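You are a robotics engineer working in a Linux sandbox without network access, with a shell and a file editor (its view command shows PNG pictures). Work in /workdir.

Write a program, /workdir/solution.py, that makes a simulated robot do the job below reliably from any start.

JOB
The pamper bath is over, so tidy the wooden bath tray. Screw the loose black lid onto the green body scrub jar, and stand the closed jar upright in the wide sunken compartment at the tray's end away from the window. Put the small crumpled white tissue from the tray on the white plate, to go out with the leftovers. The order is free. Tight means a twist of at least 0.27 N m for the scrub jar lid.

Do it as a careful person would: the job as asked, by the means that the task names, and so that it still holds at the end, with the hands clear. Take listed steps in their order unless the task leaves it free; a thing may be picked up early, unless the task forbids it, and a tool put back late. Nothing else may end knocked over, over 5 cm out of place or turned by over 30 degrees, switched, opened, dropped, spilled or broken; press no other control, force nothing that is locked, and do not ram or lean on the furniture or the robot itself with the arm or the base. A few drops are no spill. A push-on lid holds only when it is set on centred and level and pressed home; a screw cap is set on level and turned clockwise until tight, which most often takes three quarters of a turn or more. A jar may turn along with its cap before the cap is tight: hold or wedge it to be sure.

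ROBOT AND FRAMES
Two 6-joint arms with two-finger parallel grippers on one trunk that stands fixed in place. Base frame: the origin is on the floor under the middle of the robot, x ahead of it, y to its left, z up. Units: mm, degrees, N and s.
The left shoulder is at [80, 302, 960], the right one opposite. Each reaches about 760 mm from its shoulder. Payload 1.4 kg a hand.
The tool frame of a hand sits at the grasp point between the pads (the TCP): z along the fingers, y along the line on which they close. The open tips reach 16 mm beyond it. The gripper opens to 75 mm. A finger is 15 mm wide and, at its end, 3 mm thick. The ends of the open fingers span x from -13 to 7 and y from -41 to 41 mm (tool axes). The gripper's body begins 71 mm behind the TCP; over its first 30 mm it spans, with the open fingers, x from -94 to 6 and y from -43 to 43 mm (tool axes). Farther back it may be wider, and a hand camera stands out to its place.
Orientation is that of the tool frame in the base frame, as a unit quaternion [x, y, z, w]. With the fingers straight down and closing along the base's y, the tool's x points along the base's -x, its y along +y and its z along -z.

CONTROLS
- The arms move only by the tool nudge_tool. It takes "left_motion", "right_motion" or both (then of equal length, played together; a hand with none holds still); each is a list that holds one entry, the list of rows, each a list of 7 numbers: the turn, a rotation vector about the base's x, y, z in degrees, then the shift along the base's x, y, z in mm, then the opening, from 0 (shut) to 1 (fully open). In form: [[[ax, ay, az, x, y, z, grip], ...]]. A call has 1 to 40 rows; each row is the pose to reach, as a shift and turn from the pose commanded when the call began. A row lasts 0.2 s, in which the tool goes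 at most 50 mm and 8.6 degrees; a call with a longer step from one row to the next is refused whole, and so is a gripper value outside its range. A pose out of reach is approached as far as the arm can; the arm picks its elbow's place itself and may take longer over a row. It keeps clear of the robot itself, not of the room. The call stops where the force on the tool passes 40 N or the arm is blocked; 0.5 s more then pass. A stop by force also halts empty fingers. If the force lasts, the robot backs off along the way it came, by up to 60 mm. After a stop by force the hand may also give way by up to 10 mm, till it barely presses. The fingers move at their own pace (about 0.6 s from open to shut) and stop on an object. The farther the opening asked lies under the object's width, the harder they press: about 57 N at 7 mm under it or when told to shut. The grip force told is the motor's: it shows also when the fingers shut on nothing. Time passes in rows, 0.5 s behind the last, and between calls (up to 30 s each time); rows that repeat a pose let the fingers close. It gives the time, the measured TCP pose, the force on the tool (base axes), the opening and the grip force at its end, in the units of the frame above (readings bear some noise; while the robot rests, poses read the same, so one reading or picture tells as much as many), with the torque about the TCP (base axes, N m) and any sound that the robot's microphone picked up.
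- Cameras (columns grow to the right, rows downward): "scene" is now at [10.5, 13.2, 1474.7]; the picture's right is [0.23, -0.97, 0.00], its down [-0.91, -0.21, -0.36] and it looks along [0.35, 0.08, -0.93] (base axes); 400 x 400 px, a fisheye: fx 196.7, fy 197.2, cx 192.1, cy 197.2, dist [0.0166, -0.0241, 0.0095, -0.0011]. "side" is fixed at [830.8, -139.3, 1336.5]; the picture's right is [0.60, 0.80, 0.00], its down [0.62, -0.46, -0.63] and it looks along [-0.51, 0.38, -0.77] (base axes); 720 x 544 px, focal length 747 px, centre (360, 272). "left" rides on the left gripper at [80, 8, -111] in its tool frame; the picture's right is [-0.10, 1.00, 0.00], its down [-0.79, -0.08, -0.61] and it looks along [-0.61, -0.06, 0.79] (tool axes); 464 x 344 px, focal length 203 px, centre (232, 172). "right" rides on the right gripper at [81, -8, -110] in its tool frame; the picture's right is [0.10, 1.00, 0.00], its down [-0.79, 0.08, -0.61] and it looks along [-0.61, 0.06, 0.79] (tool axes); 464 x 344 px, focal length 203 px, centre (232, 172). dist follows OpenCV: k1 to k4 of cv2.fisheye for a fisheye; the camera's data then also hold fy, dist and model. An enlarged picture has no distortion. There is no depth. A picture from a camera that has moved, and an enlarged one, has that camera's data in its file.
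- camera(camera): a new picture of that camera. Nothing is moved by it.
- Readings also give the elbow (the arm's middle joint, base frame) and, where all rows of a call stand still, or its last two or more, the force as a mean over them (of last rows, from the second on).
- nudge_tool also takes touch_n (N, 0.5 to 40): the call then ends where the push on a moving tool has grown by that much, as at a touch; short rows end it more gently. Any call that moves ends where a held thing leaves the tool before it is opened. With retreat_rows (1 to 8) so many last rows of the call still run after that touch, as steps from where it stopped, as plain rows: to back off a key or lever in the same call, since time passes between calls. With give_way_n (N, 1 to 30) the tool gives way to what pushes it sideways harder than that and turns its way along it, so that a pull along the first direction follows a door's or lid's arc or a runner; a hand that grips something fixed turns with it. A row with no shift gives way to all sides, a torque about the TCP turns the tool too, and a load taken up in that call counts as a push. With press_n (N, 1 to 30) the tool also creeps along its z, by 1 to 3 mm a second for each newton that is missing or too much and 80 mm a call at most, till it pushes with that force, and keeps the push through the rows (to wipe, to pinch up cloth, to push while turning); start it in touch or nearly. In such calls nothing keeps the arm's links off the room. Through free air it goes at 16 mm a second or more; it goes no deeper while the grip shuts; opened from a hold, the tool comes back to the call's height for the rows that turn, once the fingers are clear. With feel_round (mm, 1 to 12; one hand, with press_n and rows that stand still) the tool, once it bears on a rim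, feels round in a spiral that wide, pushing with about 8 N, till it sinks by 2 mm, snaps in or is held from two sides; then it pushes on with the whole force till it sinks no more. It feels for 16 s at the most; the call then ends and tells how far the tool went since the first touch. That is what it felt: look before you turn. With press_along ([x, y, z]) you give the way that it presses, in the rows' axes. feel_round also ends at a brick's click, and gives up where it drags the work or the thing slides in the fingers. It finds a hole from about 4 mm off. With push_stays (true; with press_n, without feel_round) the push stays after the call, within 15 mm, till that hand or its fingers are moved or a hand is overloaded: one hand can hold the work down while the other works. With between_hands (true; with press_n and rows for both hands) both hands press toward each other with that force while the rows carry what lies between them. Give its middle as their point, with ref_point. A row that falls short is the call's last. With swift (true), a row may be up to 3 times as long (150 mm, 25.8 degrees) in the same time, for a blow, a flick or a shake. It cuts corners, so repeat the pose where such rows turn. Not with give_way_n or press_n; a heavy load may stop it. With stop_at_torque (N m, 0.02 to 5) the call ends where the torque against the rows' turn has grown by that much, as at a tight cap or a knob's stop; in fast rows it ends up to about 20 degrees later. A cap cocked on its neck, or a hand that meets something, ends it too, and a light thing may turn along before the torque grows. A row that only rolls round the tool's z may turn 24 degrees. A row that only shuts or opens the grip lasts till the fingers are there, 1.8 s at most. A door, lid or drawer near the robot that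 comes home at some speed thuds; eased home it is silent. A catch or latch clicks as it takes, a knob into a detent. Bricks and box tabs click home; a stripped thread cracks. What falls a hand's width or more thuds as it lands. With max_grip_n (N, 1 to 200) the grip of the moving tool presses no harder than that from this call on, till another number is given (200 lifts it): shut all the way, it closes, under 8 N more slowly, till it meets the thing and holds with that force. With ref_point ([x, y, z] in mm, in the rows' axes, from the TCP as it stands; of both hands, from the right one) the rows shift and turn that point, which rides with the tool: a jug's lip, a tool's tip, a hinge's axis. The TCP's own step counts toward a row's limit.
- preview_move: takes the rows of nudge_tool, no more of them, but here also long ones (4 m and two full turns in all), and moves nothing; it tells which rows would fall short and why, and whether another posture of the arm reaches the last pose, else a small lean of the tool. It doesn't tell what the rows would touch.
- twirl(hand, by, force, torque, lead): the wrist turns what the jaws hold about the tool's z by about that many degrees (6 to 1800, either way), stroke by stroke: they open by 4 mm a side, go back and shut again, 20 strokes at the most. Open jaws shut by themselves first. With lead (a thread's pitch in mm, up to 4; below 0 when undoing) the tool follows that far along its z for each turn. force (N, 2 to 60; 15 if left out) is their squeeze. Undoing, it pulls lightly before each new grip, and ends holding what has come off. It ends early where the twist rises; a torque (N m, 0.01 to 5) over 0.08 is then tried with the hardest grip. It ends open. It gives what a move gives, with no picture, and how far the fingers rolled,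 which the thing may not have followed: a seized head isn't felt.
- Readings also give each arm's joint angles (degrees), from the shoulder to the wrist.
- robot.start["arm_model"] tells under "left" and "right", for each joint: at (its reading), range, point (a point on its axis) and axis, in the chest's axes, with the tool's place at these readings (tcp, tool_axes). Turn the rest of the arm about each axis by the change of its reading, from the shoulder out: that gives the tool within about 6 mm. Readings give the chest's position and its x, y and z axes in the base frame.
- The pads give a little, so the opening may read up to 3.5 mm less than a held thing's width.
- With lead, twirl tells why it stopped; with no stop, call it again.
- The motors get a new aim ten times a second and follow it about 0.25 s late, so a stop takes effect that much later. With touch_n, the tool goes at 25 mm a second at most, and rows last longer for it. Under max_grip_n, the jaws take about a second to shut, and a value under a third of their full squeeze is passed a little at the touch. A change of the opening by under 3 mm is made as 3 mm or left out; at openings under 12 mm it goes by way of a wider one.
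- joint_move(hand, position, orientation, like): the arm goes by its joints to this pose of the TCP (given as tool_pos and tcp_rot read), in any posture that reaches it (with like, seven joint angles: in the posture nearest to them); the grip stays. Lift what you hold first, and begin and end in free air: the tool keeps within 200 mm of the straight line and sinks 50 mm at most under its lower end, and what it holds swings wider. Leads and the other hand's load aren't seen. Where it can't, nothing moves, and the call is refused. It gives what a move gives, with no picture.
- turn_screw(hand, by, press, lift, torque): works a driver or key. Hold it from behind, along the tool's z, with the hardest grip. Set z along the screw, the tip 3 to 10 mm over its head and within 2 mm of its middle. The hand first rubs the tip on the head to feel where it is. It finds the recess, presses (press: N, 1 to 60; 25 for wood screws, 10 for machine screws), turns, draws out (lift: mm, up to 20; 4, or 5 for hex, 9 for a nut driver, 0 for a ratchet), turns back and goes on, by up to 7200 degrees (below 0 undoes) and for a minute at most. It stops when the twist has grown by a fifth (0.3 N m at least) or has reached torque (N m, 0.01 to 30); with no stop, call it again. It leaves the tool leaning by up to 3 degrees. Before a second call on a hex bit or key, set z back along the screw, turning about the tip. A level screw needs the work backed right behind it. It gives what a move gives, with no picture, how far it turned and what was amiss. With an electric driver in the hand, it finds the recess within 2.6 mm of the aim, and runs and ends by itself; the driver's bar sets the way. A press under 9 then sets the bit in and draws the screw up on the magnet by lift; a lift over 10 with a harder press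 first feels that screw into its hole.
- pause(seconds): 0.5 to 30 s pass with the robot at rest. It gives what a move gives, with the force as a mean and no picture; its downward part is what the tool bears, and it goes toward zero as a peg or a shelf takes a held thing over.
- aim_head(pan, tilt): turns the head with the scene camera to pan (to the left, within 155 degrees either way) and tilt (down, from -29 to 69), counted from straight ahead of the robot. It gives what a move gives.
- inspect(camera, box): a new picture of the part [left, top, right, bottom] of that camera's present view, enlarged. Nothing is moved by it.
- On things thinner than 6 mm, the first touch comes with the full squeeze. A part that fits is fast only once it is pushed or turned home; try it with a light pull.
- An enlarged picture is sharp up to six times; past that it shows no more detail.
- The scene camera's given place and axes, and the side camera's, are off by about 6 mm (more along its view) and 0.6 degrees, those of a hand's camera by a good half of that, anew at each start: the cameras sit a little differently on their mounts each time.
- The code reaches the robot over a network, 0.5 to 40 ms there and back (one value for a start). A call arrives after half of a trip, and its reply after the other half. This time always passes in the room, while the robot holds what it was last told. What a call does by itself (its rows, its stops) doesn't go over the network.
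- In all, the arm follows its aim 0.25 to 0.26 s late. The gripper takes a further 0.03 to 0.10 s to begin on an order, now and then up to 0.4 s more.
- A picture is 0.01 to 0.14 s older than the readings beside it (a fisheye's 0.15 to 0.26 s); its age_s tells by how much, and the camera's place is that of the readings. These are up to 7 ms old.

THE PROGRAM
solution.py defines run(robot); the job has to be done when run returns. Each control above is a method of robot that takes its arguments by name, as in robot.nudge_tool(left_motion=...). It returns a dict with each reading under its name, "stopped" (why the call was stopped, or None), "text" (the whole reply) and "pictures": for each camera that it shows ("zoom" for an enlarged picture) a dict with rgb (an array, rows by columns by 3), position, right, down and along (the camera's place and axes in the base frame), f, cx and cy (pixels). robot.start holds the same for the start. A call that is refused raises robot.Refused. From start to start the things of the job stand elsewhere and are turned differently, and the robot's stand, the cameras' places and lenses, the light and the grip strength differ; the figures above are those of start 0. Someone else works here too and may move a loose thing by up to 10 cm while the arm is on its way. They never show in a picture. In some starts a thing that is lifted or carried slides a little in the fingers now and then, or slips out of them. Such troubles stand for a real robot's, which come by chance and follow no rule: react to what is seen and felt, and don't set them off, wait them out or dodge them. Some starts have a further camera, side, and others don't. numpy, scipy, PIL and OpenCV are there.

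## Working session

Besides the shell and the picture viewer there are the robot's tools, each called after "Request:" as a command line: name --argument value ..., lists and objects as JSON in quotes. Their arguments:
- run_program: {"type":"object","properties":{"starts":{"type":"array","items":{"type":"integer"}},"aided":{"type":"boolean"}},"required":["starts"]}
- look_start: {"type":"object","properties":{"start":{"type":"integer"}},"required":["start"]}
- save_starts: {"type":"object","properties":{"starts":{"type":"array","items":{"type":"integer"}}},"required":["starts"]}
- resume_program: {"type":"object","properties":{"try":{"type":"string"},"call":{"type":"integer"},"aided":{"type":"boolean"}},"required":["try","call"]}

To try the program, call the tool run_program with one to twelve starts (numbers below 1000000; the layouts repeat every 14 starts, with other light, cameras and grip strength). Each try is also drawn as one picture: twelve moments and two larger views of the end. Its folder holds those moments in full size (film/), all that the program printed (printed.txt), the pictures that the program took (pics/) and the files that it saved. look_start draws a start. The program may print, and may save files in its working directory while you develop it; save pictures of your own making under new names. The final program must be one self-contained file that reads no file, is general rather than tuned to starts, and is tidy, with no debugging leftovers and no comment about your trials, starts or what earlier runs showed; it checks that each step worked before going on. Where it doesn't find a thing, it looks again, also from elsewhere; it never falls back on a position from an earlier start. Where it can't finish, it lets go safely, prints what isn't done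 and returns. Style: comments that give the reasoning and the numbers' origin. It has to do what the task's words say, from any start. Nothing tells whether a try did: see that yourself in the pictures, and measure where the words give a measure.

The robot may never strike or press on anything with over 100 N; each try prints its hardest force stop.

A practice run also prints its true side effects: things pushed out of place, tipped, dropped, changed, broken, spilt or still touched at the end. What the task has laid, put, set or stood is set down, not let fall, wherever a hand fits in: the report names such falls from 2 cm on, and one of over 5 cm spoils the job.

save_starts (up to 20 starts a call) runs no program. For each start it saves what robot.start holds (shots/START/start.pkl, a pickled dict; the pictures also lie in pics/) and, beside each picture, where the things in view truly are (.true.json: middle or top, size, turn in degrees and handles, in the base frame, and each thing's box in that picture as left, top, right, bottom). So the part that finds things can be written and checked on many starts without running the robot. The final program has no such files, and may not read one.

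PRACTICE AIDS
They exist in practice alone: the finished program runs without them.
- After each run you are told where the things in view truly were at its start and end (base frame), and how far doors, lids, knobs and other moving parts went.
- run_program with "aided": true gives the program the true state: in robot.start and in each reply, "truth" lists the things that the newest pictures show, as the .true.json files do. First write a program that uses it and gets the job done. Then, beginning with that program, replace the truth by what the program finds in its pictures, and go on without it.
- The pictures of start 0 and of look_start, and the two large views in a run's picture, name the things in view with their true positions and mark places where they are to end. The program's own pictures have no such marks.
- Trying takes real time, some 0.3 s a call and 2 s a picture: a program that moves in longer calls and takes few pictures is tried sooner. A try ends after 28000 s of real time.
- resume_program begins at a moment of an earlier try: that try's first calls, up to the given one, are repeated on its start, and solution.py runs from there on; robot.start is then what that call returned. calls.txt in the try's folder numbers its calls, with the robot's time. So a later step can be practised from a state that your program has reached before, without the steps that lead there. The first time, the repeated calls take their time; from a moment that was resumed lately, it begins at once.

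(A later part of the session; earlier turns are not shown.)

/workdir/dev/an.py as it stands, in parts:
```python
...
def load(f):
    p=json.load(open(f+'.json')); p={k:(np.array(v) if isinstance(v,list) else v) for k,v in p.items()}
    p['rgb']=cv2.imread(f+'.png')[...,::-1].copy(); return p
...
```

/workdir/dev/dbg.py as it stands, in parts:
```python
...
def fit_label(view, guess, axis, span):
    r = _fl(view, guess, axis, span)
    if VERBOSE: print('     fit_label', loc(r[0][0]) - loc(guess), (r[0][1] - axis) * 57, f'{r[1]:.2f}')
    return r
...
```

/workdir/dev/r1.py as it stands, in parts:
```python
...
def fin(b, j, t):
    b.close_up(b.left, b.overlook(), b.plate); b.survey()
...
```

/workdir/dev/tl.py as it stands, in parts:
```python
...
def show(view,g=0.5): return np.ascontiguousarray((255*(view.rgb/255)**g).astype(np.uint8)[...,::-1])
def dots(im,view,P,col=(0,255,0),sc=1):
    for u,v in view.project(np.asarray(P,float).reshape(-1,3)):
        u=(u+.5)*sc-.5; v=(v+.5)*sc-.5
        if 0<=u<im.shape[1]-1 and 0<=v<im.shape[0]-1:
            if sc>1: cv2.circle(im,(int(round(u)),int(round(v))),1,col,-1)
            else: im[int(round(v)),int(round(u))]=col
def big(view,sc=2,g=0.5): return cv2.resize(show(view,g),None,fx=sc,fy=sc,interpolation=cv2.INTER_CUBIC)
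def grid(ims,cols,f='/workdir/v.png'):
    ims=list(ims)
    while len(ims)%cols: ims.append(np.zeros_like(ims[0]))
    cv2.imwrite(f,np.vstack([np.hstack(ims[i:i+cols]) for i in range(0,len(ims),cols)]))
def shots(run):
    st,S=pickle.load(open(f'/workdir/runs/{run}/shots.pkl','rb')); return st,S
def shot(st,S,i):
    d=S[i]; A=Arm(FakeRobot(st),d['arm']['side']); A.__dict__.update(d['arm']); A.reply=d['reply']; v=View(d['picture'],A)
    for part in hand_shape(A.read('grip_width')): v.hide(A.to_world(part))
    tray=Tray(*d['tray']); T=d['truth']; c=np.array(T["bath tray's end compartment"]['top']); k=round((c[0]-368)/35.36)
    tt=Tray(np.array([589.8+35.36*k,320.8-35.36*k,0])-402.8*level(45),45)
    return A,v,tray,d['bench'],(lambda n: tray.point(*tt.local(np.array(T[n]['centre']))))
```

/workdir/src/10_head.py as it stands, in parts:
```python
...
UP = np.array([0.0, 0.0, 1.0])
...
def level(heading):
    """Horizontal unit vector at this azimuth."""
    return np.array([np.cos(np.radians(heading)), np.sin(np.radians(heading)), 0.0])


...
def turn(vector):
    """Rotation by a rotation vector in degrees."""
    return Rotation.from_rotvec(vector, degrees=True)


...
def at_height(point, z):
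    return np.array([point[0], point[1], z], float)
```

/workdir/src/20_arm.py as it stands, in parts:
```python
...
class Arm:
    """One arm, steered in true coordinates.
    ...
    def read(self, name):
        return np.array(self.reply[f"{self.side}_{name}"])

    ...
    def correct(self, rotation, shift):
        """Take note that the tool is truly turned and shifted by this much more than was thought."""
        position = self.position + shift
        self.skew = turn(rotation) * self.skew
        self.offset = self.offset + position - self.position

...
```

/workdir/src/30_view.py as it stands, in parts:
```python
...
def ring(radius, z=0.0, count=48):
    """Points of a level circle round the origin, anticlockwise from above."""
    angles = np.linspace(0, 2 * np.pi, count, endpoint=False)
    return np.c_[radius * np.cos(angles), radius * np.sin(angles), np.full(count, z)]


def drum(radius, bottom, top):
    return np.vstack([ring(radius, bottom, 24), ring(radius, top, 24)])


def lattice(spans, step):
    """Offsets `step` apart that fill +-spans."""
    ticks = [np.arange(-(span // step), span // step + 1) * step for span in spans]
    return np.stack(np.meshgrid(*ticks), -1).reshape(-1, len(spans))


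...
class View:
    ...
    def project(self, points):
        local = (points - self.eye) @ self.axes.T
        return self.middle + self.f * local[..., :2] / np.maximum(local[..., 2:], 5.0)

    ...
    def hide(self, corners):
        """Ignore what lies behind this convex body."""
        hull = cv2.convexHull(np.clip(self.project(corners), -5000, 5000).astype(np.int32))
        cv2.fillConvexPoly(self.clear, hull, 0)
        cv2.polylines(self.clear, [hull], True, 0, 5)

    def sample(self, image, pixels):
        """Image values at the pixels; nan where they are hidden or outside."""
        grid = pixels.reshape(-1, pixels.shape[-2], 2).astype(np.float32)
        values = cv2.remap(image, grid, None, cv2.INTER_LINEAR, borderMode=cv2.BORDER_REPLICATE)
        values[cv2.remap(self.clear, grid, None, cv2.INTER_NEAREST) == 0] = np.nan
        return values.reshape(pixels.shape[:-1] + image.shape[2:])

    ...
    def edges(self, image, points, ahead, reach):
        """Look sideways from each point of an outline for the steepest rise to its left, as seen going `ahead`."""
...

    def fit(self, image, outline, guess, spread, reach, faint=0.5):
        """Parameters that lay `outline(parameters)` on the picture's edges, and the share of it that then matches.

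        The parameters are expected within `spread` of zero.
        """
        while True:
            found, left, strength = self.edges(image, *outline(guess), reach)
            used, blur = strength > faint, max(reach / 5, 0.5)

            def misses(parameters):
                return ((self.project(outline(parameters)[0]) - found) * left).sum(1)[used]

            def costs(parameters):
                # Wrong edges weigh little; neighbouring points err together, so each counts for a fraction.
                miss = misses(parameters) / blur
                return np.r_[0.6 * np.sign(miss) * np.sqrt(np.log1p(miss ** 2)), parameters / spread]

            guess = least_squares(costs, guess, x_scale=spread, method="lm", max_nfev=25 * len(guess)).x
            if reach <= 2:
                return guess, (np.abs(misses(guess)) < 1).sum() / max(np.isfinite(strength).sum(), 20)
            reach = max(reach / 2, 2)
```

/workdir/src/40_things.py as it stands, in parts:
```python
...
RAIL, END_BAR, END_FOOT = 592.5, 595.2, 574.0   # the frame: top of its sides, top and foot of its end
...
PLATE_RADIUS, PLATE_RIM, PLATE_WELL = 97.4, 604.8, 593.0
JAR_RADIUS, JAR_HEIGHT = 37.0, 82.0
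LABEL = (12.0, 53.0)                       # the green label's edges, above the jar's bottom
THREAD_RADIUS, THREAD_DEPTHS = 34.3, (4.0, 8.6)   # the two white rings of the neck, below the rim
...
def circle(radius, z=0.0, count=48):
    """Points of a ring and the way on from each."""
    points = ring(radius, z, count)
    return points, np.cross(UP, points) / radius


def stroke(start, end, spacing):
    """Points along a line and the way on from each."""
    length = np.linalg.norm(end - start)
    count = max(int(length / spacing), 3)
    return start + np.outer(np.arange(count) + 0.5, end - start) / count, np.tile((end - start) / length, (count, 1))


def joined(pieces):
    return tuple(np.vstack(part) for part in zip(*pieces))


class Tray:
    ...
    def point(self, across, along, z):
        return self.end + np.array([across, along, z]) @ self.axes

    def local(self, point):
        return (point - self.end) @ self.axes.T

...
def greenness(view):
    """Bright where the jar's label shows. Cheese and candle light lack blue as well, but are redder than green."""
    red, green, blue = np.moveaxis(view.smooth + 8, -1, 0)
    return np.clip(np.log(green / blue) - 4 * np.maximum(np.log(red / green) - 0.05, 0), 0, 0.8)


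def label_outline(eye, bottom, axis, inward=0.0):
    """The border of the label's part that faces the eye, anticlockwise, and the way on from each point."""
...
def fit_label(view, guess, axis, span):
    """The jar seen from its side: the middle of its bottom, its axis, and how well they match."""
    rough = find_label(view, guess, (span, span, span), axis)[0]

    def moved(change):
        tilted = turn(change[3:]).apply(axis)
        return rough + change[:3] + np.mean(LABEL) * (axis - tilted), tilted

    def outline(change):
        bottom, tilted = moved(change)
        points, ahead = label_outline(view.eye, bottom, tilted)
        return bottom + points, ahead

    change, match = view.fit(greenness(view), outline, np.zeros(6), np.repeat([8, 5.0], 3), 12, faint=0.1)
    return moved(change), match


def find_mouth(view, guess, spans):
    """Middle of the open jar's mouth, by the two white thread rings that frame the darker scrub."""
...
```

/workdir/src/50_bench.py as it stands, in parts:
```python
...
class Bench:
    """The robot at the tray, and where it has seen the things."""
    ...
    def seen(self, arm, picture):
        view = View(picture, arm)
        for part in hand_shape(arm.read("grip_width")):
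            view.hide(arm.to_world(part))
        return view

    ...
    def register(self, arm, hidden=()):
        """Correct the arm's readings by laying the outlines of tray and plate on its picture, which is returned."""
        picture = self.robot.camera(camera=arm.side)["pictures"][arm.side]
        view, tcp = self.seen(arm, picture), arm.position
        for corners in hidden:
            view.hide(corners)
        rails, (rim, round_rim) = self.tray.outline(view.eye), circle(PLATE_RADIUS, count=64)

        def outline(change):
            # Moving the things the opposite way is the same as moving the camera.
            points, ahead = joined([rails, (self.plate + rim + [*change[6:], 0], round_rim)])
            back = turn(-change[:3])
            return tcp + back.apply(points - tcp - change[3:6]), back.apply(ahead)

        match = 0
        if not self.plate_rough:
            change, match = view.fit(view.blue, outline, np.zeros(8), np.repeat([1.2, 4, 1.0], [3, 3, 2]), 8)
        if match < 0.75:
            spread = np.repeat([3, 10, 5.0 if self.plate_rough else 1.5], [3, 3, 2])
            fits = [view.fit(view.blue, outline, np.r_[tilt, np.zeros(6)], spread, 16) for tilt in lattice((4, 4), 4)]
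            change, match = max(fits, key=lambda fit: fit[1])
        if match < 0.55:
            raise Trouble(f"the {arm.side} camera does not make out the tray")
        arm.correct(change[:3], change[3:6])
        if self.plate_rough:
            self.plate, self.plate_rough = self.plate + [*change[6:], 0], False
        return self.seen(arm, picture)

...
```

View /workdir/v.png

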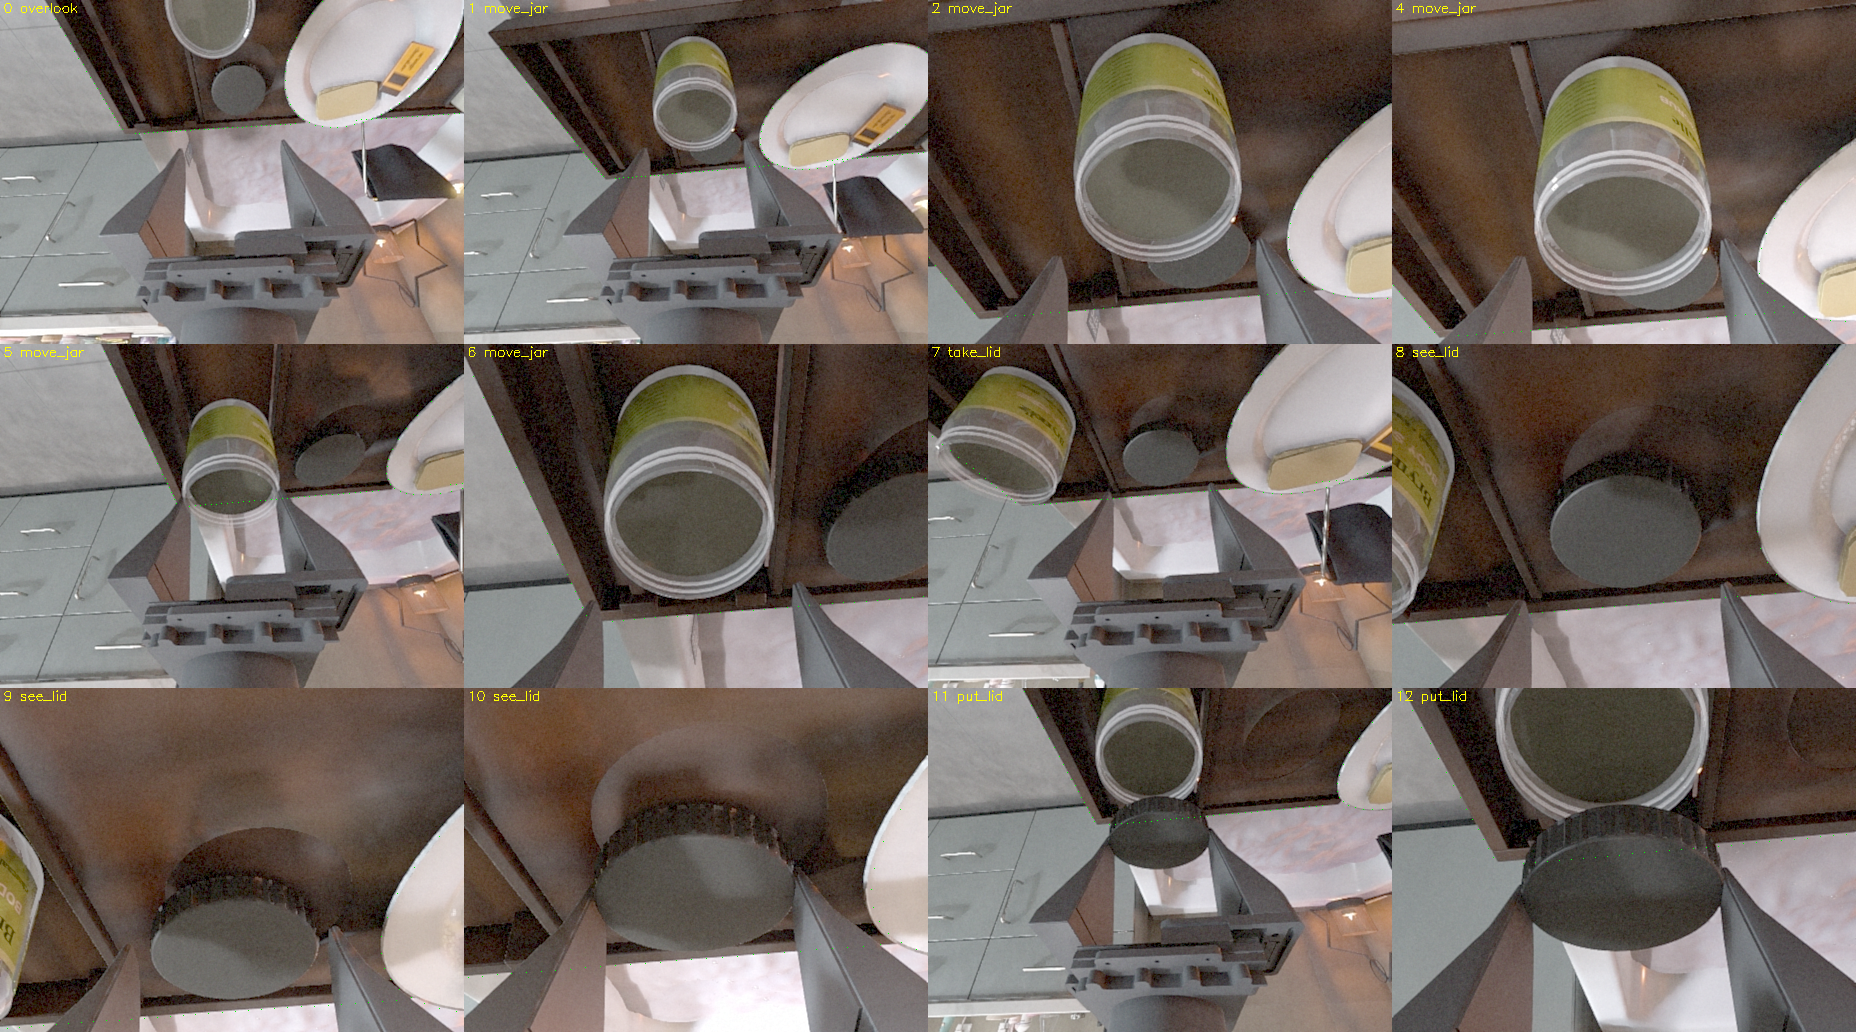

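```bash
cd /workdir
cd dev && cat > x1.py <<'E'
from tl import *
rows={}; ims=[]
for d in sorted(glob.glob('/workdir/runs/039_start*')+glob.glob('/workdir/runs/040_start*')):
    run=d.split('/')[-1]
    if '4315' in run: continue
    st,S=shots(run); W=[s['where'] for s in S]
    sw=[i for i,w in enumerate(W) if w=='swing_jar']
    for tag,i in (('hover',2),('neck',5),('slot',6),('tilt',sw[0]),('hang',sw[-1])):
        A,v,tray,b,tru=shot(st,S,i); ax=np.array([level(-45),level(45),UP])
        c=tru('body scrub jar'); axis=UP
        if tag=='tilt': axis=turn(20*level(68+90)).apply(UP)
        g=c-41*axis
        (p,a),m=fit_label(v,g+[3,-4,5],axis,16)
        rows.setdefault(tag,[]).append(np.r_[ax@(p-g),ax@(p+32*a-g-32*axis),(ax@(a-axis))[:2]*57,m*100])
        if run in ('039_start6','040_start1012'):
            im=show(v); dots(im,v,p+label_outline(v.eye,p,a)[0],(0,0,255)); ims.append(cv2.resize(im,(380,282)))
for k,v in rows.items(): v=np.array(v); print(k,'\n mean',v.mean(0),'\n std ',v.std(0),'\n min ',v.min(0),'\n max ',v.max(0))
grid(ims,5)
E
time python3 x1.py
```

```text
hover 
 mean [-1.4 -1.2  8.  -2.6 -0.4  7.9 -2.1  1.5 84.2] 
 std  [1.2 2.7 1.5 1.1 2.7 1.5 0.3 0.3 4.7] 
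 min  [-4.4 -9.7  5.  -5.4 -8.5  5.  -2.8  1.  75. ] 
 max  [ 0.8  1.8 11.  -0.5  2.7 11.  -1.4  2.1 91.1]
neck 
 mean [-2.1 -3.9  8.2 -3.9 -3.4  8.1 -3.2  0.8 84.5] 
 std  [2.6 2.5 4.1 2.4 2.6 4.2 0.9 0.9 5.1] 
 min  [ -8.7 -12.    0.4  -9.6 -11.7   0.3  -4.9  -0.8  69.6] 
 max  [ 3.2 -1.3 17.7  1.2 -1.3 17.7 -1.6  2.3 96.4]
slot 
 mean [-1.9 -3.8  6.  -3.3 -3.   6.  -2.4  1.4 59.4] 
 std  [2.7 2.8 4.6 2.6 2.7 4.6 0.8 0.6 9.1] 
 min  [ -9.6 -12.2  -2.5 -10.5 -11.4  -2.6  -3.6   0.1  44.6] 
 max  [ 1.8 -0.1 16.1  0.6  0.5 16.1 -0.6  2.5 76.8]
tilt 
 mean [-0.1  1.   8.  -0.1 -0.9  8.6 -0.1 -3.4 90.1] 
 std  [0.6 3.  2.1 0.5 2.8 2.2 0.7 1.6 4.9] 
 min  [-1.  -7.1  4.7 -1.3 -8.3  5.3 -2.1 -5.5 75. ] 
 max  [ 1.7  5.4 13.   0.7  2.7 13.7  0.9  0.8 98.2]
hang 
 mean [-1.5 -4.6  7.6 -3.6 -3.2  7.5 -3.9  2.6 78.2] 
 std  [2.1 2.3 3.2 1.9 2.3 3.2 1.6 1.5 5. ] 
 min  [ -5.4 -13.4   0.2  -6.6 -12.7   0.1  -6.6  -1.1  67.9] 
 max  [ 3.5 -2.1 12.5  0.5 -1.5 12.3 -0.5  6.3 87.5]
real	0m12.016s
user	0m11.532s
sys	0m0.268s
```

View /workdir/v.png

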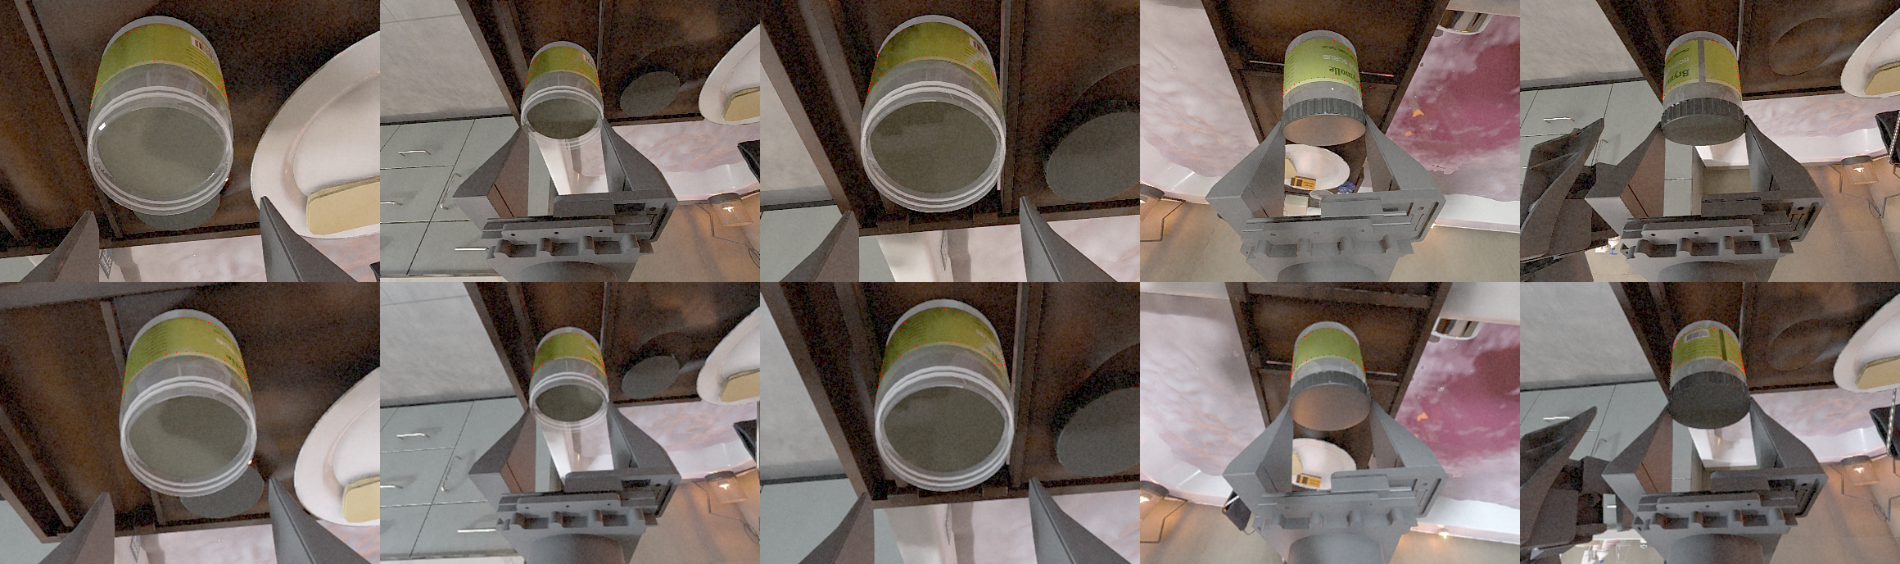

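```bash
cd /workdir/dev && cat > x2.py <<'E'
from tl import *
data=[]
for d in sorted(glob.glob('/workdir/runs/039_start*')+glob.glob('/workdir/runs/040_start*'),key=lambda s:int(s.split('start')[-1])%14):
    run=d.split('/')[-1]
    if '4315' in run: continue
    st,S=shots(run); out=[]
    for i in (2,4,6):
        A,v,tray,b,tru=shot(st,S,i); c=tru('body scrub jar')
        p,m=find_mouth(v,c+41*UP,(20,20,8)); out.append(tray.local(p)-tray.local(c+41*UP))
        data.append((v,p))
    A,v,tray,b,tru=shot(st,S,6); j=tray.local(tru('body scrub jar')); pl=tray.local(b['plate'])-tray.local(tru('snack plate'))
    T=pickle.load(open(d+'/fin.pkl','rb'))['truth']; S[6]['truth']=T; e=tray.local(shot(st,S,6)[4]('body scrub jar'))
    print(run.ljust(16),int(run.split('start')[-1])%14,*out,'placed',j[:2],'end',e[:2],'plate err',pl[:2])
pickle.dump(data,open('/tmp/mouths.pkl','wb')) if 0 else None
R=[]
for v,p in data[0::3]+data[1::3]:
    bottom=p-JAR_HEIGHT*UP
    def outline(c):
        global JAR_RADIUS,LABEL
        JAR_RADIUS,LABEL=37+c[0],(12+c[1],53+c[2]); pts,ah=label_outline(v.eye,bottom,UP); return bottom+pts,ah
    c,m=v.fit(greenness(v),outline,np.zeros(3),np.full(3,10.),12,faint=.1); R.append(np.r_[c,m*100])
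R=np.array(R); print(R[:21].mean(0),R[:21].std(0),R[21:].mean(0),R[21:].std(0))
E
time python3 x2.py
```

```text
039_start1       1 [-2.3  0.9  1.8] [-2.1  0.4  1. ] [-4.8 -1.6  1.8] placed [ 2.1 89.8] end [ 5.7 87.7] plate err [0.2 2. ]
039_start2       2 [-0.2 -1.2 -0.2] [-0.2 -1.9 -0.5] [-2.5 -1.8 -0.5] placed [-2.1 91.2] end [ 0.  90.5] plate err [ 0.4 -1.7]
040_start90820   2 [-1.1 -0.4  0.5] [-0.2 -0.9 -0.2] [-3.3 -2.7  0.2] placed [ 1.4 87.7] end [ 1.4 90.5] plate err [ 0.3 -0.4]
040_start70618   2 [-0.   1.4  1.8] [-0.   1.1  1.2] [-2.3 -0.5  2. ] placed [ 2.8 89.1] end [ 9.2 88.4] plate err [1.3 0.6]
039_start3       3 [-2.8 -0.4  1.2] [-2.3 -0.5  0.5] [-2.3 -1.9 -0.2] placed [ 0.2 88.4] end [ 3.7 90.5] plate err [0.2 0.9]
039_start4       4 [-2.1  2.8  2.8] [-1.8  2.1  2. ] [-4.8 -0.5  2.2] placed [ 5.1 86.3] end [ 3.  91.2] plate err [0.9 3.7]
040_start1012    4 [-0.9  1.6  2. ] [-0.5  1.2  1.2] [-1.8 -0.7  2.2] placed [ 0.9 86.3] end [ 3.7 92. ] plate err [1.5 1.9]
039_start5       5 [-1.2  0.5  1.2] [-0.5 -0.2  0.5] [-3.2 -2.8  0.8] placed [-1.  89.1] end [ 3.9 89.8] plate err [0.3 0.9]
039_start34      6 [-1.4  0.7  1.2] [-1.4  0.4  0.8] [-3.7 -0.9  1.2] placed [ 2.5 87. ] end [ 4.6 86.3] plate err [0.6 2.1]
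039_start6       6 [-4.3 -6.3  3.8] [-3.7 -6.9  3. ] [-1.4 -2.8 -2.5] placed [-3.1 91.2] end [ 8.2 94.1] plate err [-0.6 -3.8]
039_start7       7 [-1.2  1.2  1.2] [-1.1  1.1  0.8] [-7.8 -8.1  8.5] placed [ 9.9 93.4] end [ 0.7 88.4] plate err [0.9 1.1]
040_start6517    7 [-3.   3.   2.5] [-2.5  3.1  2. ] [-3.2 -0.   3. ] placed [ 6.4 87. ] end [ 7.1 86.3] plate err [-0.1  4.1]
039_start8       8 [-3.   2.3  1.5] [-3.2  1.4  1.2] [-5.3  0.7  1.8] placed [ 4.4 88.4] end [ 4.4 88.4] plate err [-0.5  2.7]
040_start3214    8 [-1.2  0.5  1. ] [-0.5  0.2  0. ] [-3.4 -2.   0.8] placed [ 2.3 90.5] end [ 1.6 88.4] plate err [1.  0.6]
039_start9       9 [-0.5 -1.9 -0.5] [-0.4 -2.1 -0.8] [-2.1 -2.8 -0.8] placed [-1.4 90.5] end [ 2.1 91.2] plate err [ 0.7 -2. ]
040_start80719   9 [-0.5 -0.2  0.5] [-0.4 -0.7  0. ] [-1.6 -2.6  0.5] placed [ 0.  89.1] end [ 1.4 90.5] plate err [ 1.4 -0.5]
040_start100921  9 [-2.6  1.2  1.8] [-2.1  1.1  1. ] [-4.1 -1.6  1.5] placed [ 5.7 89.1] end [ 3.5 88.4] plate err [0.3 2.1]
039_start10      10 [-1.6 -7.9  3. ] [-1.3 -8.3  2. ] [ -3.8 -11.1   3.2] placed [ 6.1 97.6] end [ 3.9 95.5] plate err [ 1.3 -6.8]
039_start11      11 [-1.2  0.5  1.5] [-0.4 -0.   0.5] [-1.9 -2.   0.8] placed [-1.2 88.4] end [-0.5 89.1] plate err [1.5 0.3]
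040_start5416    12 [-1.6 -1.2  0.2] [-1.6 -1.2  0. ] [-2.6 -0.9  0. ] placed [ 0.2 89.8] end [ 3.  89.8] plate err [ 0.6 -0.6]
040_start2113    13 [-3.4  1.9  2. ] [-2.7  1.6  1.2] [-8.4 -6.8  8. ] placed [ 9.9 94.8] end [ 9.9 84.9] plate err [-0.2  2.2]
[ 0.   0.   0.  26.9] [0.  0.  0.  8.3] [ 0.   0.   0.  29.8] [0.  0.  0.  6.4]
real	0m7.165s
user	0m6.064s
sys	0m1.534s
```

```bash
cd /workdir/dev && cat > x3.py <<'E'
from tl import *
import tl
ims=[]
for run,i in (('039_start10',0),('039_start10',5),('039_start6',0),('039_start7',5)):
    st,S=shots(run); A,v,tray,b,tru=shot(st,S,i); im=big(v,2,.45)
    dots(im,v,tray.outline(v.eye)[0],sc=2); dots(im,v,b['plate']+ring(PLATE_RADIUS),sc=2)
    for al,z in ((44,595),(134,593),(140,593)): dots(im,v,[tray.point(a,al,z) for a in range(-100,101,20)],(0,0,255),sc=2)
    ims.append(im[:480])
grid(ims,2)
R=[]
for d in sorted(glob.glob('/workdir/runs/039_start*')):
  st,S=shots(d.split('/')[-1])
  for i in (2,4):
    A,v,tray,b,tru=shot(st,S,i); p,m=find_mouth(v,tru('body scrub jar')+41*UP,(20,20,8))
    bottom=p-JAR_HEIGHT*UP
    def outline(c):
        tl.JAR_RADIUS,tl.LABEL=37+c[0],(12+c[1],53+c[2]); pts,ah=label_outline(v.eye,bottom,UP); return bottom+pts,ah
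    c,m=v.fit(greenness(v),outline,np.zeros(3),np.full(3,10.),16,faint=.1); R.append(np.r_[c,m*100])
R=np.array(R); print(R[0::2].mean(0),R[0::2].std(0),R[1::2].mean(0),R[1::2].std(0))
E
time python3 x3.py
```

```text
[ 0.5  6.6  2.8 64.4] [0.3 0.7 0.7 7.9] [ 0.7  6.   2.5 67.7] [0.3 0.6 0.6 8.5]
real	0m3.977s
user	0m3.867s
sys	0m0.368s
```

View /workdir/v.png

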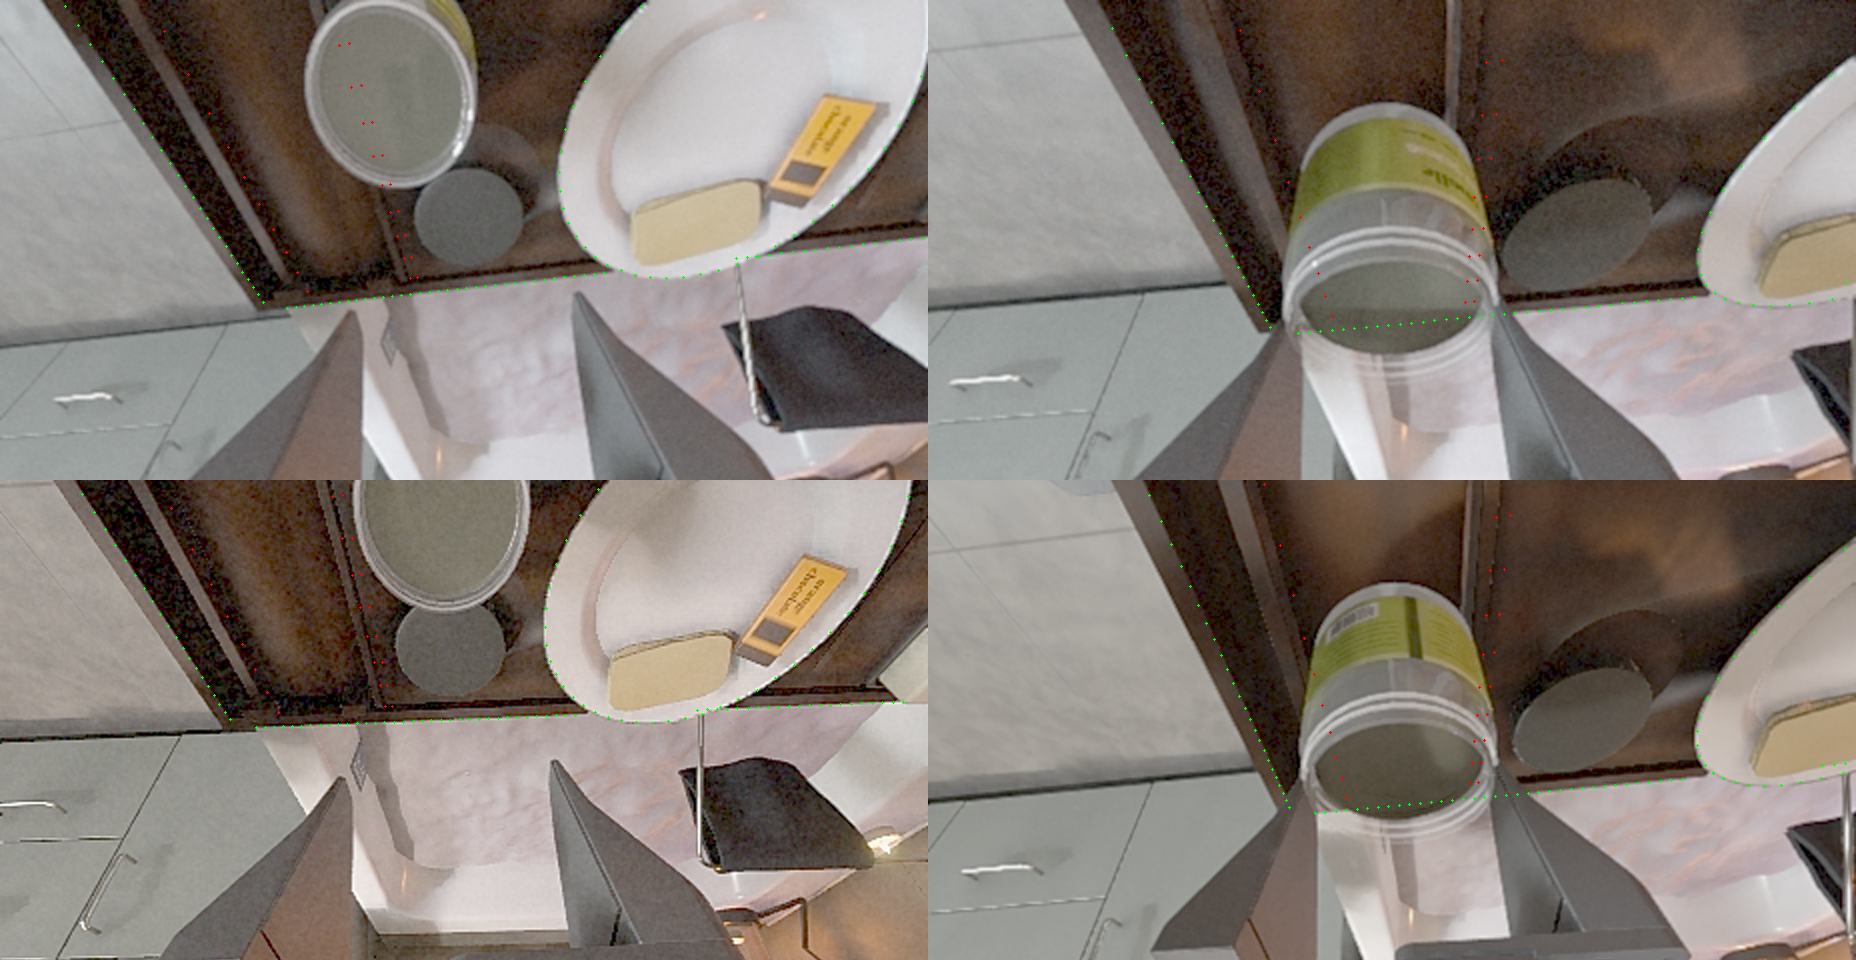

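```bash
cd /workdir
cd dev && cat > x4.py <<'E'
from tl import *
import tl
for d in sorted(glob.glob('/workdir/runs/039_start*')+glob.glob('/workdir/runs/040_start*'),key=lambda s:int(s.split('start')[-1])%14):
    run=d.split('/')[-1]
    if '4315' in run: continue
    st,S=shots(run); out=[]
    for i in (0,1,5):
        A,v,tray,b,tru=shot(st,S,i); v.hide(tru('body scrub jar')+drum(42,-41,45))
        P,ah=joined([tray.outline(v.eye),(b['plate']+circle(PLATE_RADIUS,count=64)[0],circle(PLATE_RADIUS,count=64)[1])])
        med=np.nanmedian(v.edges(v.blue,P,ah,4)[2])
        e=stroke(tray.point(109,0,END_BAR),tray.point(-109,0,END_BAR),8.); f,l,s=v.edges(v.blue,*e,14)
        k=np.isfinite(s); inner=[]
        ticks=np.arange(-14,-3.5,.5); pr=v.sample(v.blue,f[k][:,None]+ticks[:,None]*l[k][:,None]); inner=np.nanmax(pr[:,4:]-pr[:,:-4],axis=1)
        out.append(f"med {med:.1f} outer {np.nanmin(s)/med:.2f} {np.nanmedian(s)/med:.2f} inner {np.nanmedian(inner)/med:.2f} {np.nanmax(inner)/med:.2f} |")
    print(run[4:].ljust(12),*out)
E
time python3 x4.py 2>/dev/null
```

```text
start1       med 4.5 outer 0.73 1.04 inner 0.26 0.55 | med 3.9 outer 0.38 0.95 inner 0.29 0.72 | med 4.0 outer 0.49 1.07 inner 0.22 0.66 |
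start2       med 4.3 outer 0.64 0.99 inner 0.29 0.46 | med 3.7 outer 0.47 0.95 inner 0.29 0.77 | med 4.0 outer 0.31 0.99 inner 0.21 0.56 |
start90820   med 4.4 outer 0.51 0.98 inner 0.29 0.54 | med 3.7 outer 0.40 0.90 inner 0.27 0.69 | med 3.8 outer 0.25 1.02 inner 0.19 0.61 |
start70618   med 3.5 outer 0.55 1.00 inner 0.28 0.49 | med 3.1 outer 0.43 0.94 inner 0.32 0.71 | med 3.3 outer 0.54 1.04 inner 0.24 0.60 |
start3       med 4.5 outer 0.29 0.74 inner 0.22 0.63 | med 4.5 outer 0.49 0.87 inner 0.17 0.57 | med 4.3 outer 0.51 0.98 inner 0.29 0.60 |
start4       med 4.1 outer 0.71 0.81 inner 0.21 0.70 | med 4.3 outer 0.50 0.85 inner 0.30 0.63 | med 4.1 outer 0.26 0.93 inner 0.36 0.55 |
start1012    med 4.1 outer 0.69 0.79 inner 0.11 0.65 | med 4.3 outer 0.46 0.85 inner 0.27 0.62 | med 3.9 outer 0.30 0.96 inner 0.37 0.59 |
start5       med 3.9 outer 0.76 0.88 inner 0.08 0.77 | med 4.1 outer 0.60 0.70 inner 0.20 0.62 | med 3.8 outer 0.57 0.72 inner 0.25 0.71 |
start34      med 4.2 outer 0.70 0.85 inner 0.08 0.73 | med 4.2 outer 0.63 0.73 inner 0.07 0.66 | med 4.0 outer 0.31 0.74 inner 0.16 0.74 |
start6       med 4.7 outer 0.48 0.72 inner 0.09 0.65 | med 4.7 outer 0.33 0.63 inner 0.18 0.59 | med 4.3 outer 0.29 0.66 inner 0.30 0.61 |
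start7       med 4.6 outer 0.52 0.90 inner 0.30 0.46 | med 3.8 outer 0.38 0.96 inner 0.37 0.73 | med 2.2 outer 0.47 1.84 inner 0.43 1.02 |
start6517    med 4.2 outer 0.67 0.97 inner 0.32 0.47 | med 3.7 outer 0.45 1.00 inner 0.23 0.63 | med 3.8 outer 0.28 1.09 inner 0.17 0.25 |
start8       med 4.2 outer 0.66 0.91 inner 0.26 0.66 | med 4.7 outer 0.47 0.86 inner 0.27 0.57 | med 4.5 outer 0.48 0.96 inner 0.18 0.43 |
start3214    med 3.9 outer 0.67 0.91 inner 0.26 0.67 | med 3.9 outer 0.55 0.87 inner 0.20 0.45 | med 3.9 outer 0.53 1.03 inner 0.32 0.62 |
start9       med 4.2 outer 0.57 0.96 inner 0.38 0.54 | med 3.6 outer 0.44 0.95 inner 0.41 0.76 | med 3.8 outer 0.43 1.00 inner 0.27 0.40 |
start80719   med 3.6 outer 0.66 0.96 inner 0.31 0.53 | med 3.4 outer 0.43 0.96 inner 0.31 0.61 | med 3.2 outer 0.39 1.05 inner 0.19 0.34 |
start100921  med 4.3 outer 0.57 0.93 inner 0.26 0.49 | med 3.9 outer 0.42 1.00 inner 0.30 0.60 | med 3.6 outer 0.26 1.10 inner 0.17 0.35 |
start10      med 3.5 outer 0.71 0.92 inner 0.16 0.77 | med 3.7 outer 0.62 0.78 inner 0.27 0.68 | med 2.9 outer 0.73 0.98 inner 0.17 0.85 |
start11      med 3.9 outer 0.60 0.88 inner 0.15 0.49 | med 4.2 outer 0.40 0.81 inner 0.25 0.60 | med 3.7 outer 0.42 1.02 inner 0.20 0.46 |
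start5416    med 4.0 outer 0.66 0.82 inner 0.29 0.66 | med 4.2 outer 0.48 0.83 inner 0.33 0.60 | med 4.1 outer 0.35 0.95 inner 0.34 0.51 |
start2113    med 4.7 outer 0.76 1.02 inner 0.22 0.45 | med 4.3 outer 0.31 0.93 inner 0.28 0.66 | med 2.4 outer 0.51 1.96 inner 0.31 1.06 |
real	0m1.195s
user	0m1.196s
sys	0m0.181s
```

```bash
cd /workdir && python3 - <<'E'
import re
p='src/30_view.py'; s=open(p).read()
old=s[s.index('    def fit(self, image'):]
new='''    def fit(self, image, outline, guess, spread, reach, faint=0.5, rivals=2):
        """Parameters that lay `outline(parameters)` on the picture's edges, and the share of it that then matches.

        The parameters are expected within `spread` of zero. A point matches if it lies on the steepest edge
        within `rivals` pixels of it.
        """
        def misses(parameters):
            return ((self.project(outline(parameters)[0]) - found) * left).sum(1)[strength > faint]

        def costs(parameters):
            # Wrong edges weigh little; neighbouring points err together, so each counts for a fraction.
            miss = misses(parameters) / max(reach / 5, 0.5)
            return np.r_[0.6 * np.sign(miss) * np.sqrt(np.log1p(miss ** 2)), parameters / spread]

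        while reach >= 2:
            found, left, strength = self.edges(image, *outline(guess), reach)
            guess = least_squares(costs, guess, x_scale=spread, method="lm", max_nfev=25 * len(guess)).x
            reach /= 2
        found, left, strength = self.edges(image, *outline(guess), rivals)
        return guess, (np.abs(misses(guess)) < 1).sum() / max(np.isfinite(strength).sum(), 20)
'''
s=s.replace(old,new); open(p,'w').write(s)
p='src/50_bench.py'; s=open(p).read()
old=s[s.index('        match = 0\n'):s.index('        if match < 0.55:')]
new='''        def fit(tilt, spread):
            # The frame's inner edge looks like its outer one, only fainter, and lies some 10 pixels from it.
            return view.fit(view.blue, outline, np.r_[tilt, np.zeros(6)], np.repeat(spread, [3, 3, 2]), 16, rivals=14)

        change, match = (None, 0) if self.plate_rough else fit((0, 0), (1.2, 4, 1.0))
        if match < 0.75:
            fits = [fit(tilt, (3, 10, 5.0 if self.plate_rough else 1.5)) for tilt in lattice((4, 4), 4)]
            change, match = max(fits, key=lambda pair: pair[1])
'''
s=s.replace(old,new); open(p,'w').write(s)
p='src/40_things.py'; s=open(p).read()
s=s.replace('JAR_RADIUS, JAR_HEIGHT = 37.0, 82.0','JAR_RADIUS, JAR_HEIGHT = 37.4, 82.0').replace('LABEL = (12.0, 53.0) ','LABEL = (18.0, 55.5) ').replace('np.repeat([8, 5.0], 3), 12, faint','np.repeat([8, 5.0], 3), 16, faint')
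open(p,'w').write(s)
E
cd dev && cat > x5.py <<'E'
from tl import *
import tl, multiprocessing as mp
class Rb:
    def __init__(s,st): s.start=st
    def camera(s,camera): return {'pictures':{camera:s.pic}}
def one(d):
    run=d.split('/')[-1]; rng=np.random.default_rng(1)
    st,S=shots(run); R=Rb(st); B=Bench(R); out=[]; ms=[]
    A,v,tray,b,tru=shot(st,S,0); B.tray=tray; B.plate=at_height(tru('snack plate'),PLATE_RIM)+[*rng.normal(0,4,2),0]; B.left.lens=A.lens
    L=B.left; got={}
    def cor(r,s_):
        ms.append(f"{sys._getframe(1).f_locals['match']:.2f}"); Arm.correct(L,r,s_)
    L.correct=cor
    for i,s in enumerate(S):
        if s['arm']['side']!='left': continue
        L.reply=s['reply']; tru=shot(st,S,i)[4]
        if s['picture']['f']<250:
            R.pic=s['picture']; hid=[] if i==0 or s['where']=='hover' else [tru('body scrub jar')+drum(42 if s['where']!='swing_jar' else 52,-41,45)]
            if s['where']=='put_lid': hid.append(tru('scrub jar lid')+drum(42,-9,9))
            try: v=B.register(L,hid)
            except Trouble: ms.append('FAIL')
            if s['where']=='swing_jar' and i>14:
                g=tru('body scrub jar')-41*UP; (p,a),m=fit_label(v,g,UP,16); out.append(tray.local(p+32*a)-tray.local(g+32*UP))
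        elif i in (2,6):
            v=B.seen(L,s['picture']); c=tru('body scrub jar'); p,m=find_mouth(v,c+41*UP,(20,20,8)); out.append(tray.local(p)-tray.local(c+41*UP))
    return ' '.join([run[4:].ljust(12),str((tray.local(B.plate)-tray.local(tru('snack plate')))[:2])]+[str(o) for o in out]+ms)
D=[d for d in sorted(glob.glob('/workdir/runs/039_start*')+glob.glob('/workdir/runs/040_start*'),key=lambda s:int(s.split('start')[-1])%14) if '4315' not in d]
with mp.Pool(4) as P: print('\n'.join(P.map(one,D)))
E
nproc; time OMP_NUM_THREADS=1 python3 x5.py
```

```text
2
start1       [0.6 1.5] [-2.1  0.7  1.5] [-4.8 -1.6  1.8] [-4.4 -2.1  2.6] 0.86 0.86 0.88 0.87 0.81 1.00 0.96 0.93 0.86 0.86 0.73 0.88
start2       [0.  0.4] [-1.1  0.4  1. ] [-3.5 -1.   0.5] [-2.4 -2.8  1.7] 0.91 0.91 0.90 0.89 0.76 0.87 0.96 0.91 0.88 0.84 0.70 0.89
start90820   [0.5 1.4] [-2.   1.2  1.8] [-4.2 -1.8  1.5] [-1.9 -2.8  0.3] 0.90 0.90 0.85 0.93 0.85 0.93 0.93 0.95 0.87 0.90 0.72 0.86
start70618   [ 1.  -0.6] [0.2 0.9 1.2] [-1.9 -0.9  1.5] [-3.  -3.5  3.4] 0.89 0.90 0.85 0.82 0.70 0.89 0.98 0.93 0.88 0.84 0.70 0.86
start3       [-1.   2.2] [-2.8  0.   1.2] [-2.8 -1.8  0.5] [-1.4 -4.1 -3. ] 0.83 0.86 0.84 0.92 0.92 0.92 0.92 0.96 0.83 0.90 0.77 0.86
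start4       [0.5 2.9] [-1.4  1.4  1.5] [-3.9 -1.1  1.5] [-4.4 -2.7  2.9] 0.76 0.84 0.83 0.89 0.89 0.86 0.92 0.98 0.84 0.88 0.73 0.88
start1012    [1.2 2. ] [-0.7  1.1  1.5] [-1.4 -1.1  1.8] [-4.3 -2.9  3.1] 0.79 0.86 0.82 0.80 0.86 0.85 0.98 0.98 0.85 0.89 0.70 0.83
start5       [-1.5 -2.1] [-0.2 -0.5  0.2] [-2.1 -3.9 -0.8] [-1.5 -3.8  0.2] 0.86 0.85 0.85 0.78 0.89 0.78 0.96 0.92 0.88 0.87 0.71 0.88
start34      [ 1.2 -2. ] [-3.4 -3.7  5.2] [-1.8 -1.8 -0.8] [ 0.4 -4.1 -0.7] 0.83 0.81 0.79 0.85 0.87 0.82 0.95 0.88 0.91 0.81 0.68 0.92
start6       [-1.4 -6.6] [-3.6 -7.8  2.8] [-0.5 -3.7 -3.5] [ 1.  -6.7 -5.6] 0.90 0.79 0.78 0.86 0.90 0.81 0.96 0.96 0.87 0.82 0.81 0.88
start7       [0.9 3. ] [-1.4  1.8  1.5] [-3.4 -1.6  1.5] [-4.4 -2.5  3. ] 0.90 0.88 0.90 0.86 0.80 0.90 0.85 0.92 0.86 0.85 0.77 0.92
start6517    [1.4 0.8] [-1.9  0.1  0.5] [-1.7 -1.8  0.8] [-3.1 -3.9 -0.4] 0.95 0.92 0.88 0.88 0.85 0.90 0.92 0.88 0.92 0.88 0.76 0.92
start8       [-1.3  3.6] [-3.   1.9  1.5] [-4.9  0.7  1.5] [-2.7 -2.2 -0.8] 0.85 0.87 0.86 0.93 0.87 0.88 0.98 0.98 0.89 0.90 0.76 0.90
start3214    [ 1.2 -1.1] [-0.9 -0.2  0.5] [-2.8 -2.1  0.2] [-0.5 -3.7 -2.9] 0.83 0.83 0.80 0.88 0.90 0.92 0.96 0.98 0.83 0.90 0.72 0.83
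start9       [ 1.6 -1. ] [-1.1 -0.7  0.2] [-2.5 -2.1 -0.2] [-1.8 -3.   1.5] 0.84 0.85 0.88 0.91 0.81 0.88 0.95 0.92 0.85 0.83 0.67 0.85
start80719   [0.4 0.7] [-1.2  0.9  1.5] [-2.5 -2.1  1.2] [-2.4 -3.3  1.8] 0.90 0.88 0.88 0.85 0.75 0.86 0.98 0.93 0.89 0.87 0.68 0.91
start100921  [-0.3  1.2] [-2.3  0.2  1. ] [-3.4 -2.3  0.5] [ 3.2 -3.1 -8.6] 0.89 0.90 0.86 0.86 0.81 0.93 0.96 0.92 0.91 0.85 0.73 0.94
start10      [-0.  -5.5] [ 1.6 -4.8 -2.5] [ -3.6 -10.9   3.5] [ 0.2 -7.1 -1.9] 0.87 0.82 0.74 0.79 0.89 0.75 0.98 0.93 0.92 0.85 0.64 0.90
start11      [ 2.3 -0.5] [-1.1  0.3  1.2] [-2.1 -2.1  0.8] [-3.1 -2.9  3. ] 0.80 0.91 0.86 0.89 0.90 0.87 1.00 0.94 0.88 0.89 0.69 0.80
start5416    [0.1 1.4] [-2.3  1.2  1.8] [-4.1  0.5  1.8] [-4.2 -1.7  4.9] 0.84 0.89 0.93 0.96 0.89 0.90 0.96 0.94 0.88 0.89 0.73 0.83
start2113    [1. 1.] [-3.   0.9  1.5] [-3.9 -1.1  0.5] [ 2.4 -3.3 -7.1] 0.92 0.91 0.86 0.94 0.87 0.95 0.98 0.89 0.87 0.87 0.77 0.92
real	0m22.382s
user	0m42.372s
sys	0m1.148s
```

```bash
cd /workdir/dev && cat > x6.py <<'E'
from tl import *
ims=[]
for run,i in (('039_start10',0),('039_start6',0),('039_start34',0),('039_start3',0),('039_start10',5),('039_start6',5),('039_start34',5),('039_start3',5)):
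    st,S=shots(run); A,v,tray,b,tru=shot(st,S,i); im=big(v,3,.5)
    dots(im,v,tray.outline(v.eye)[0],sc=3)
    ims.append(im[:520,50:50+460] if i==0 else im[:520,150:610])
grid(ims,4)
E
python3 x6.py
```

```text
(no output)
```

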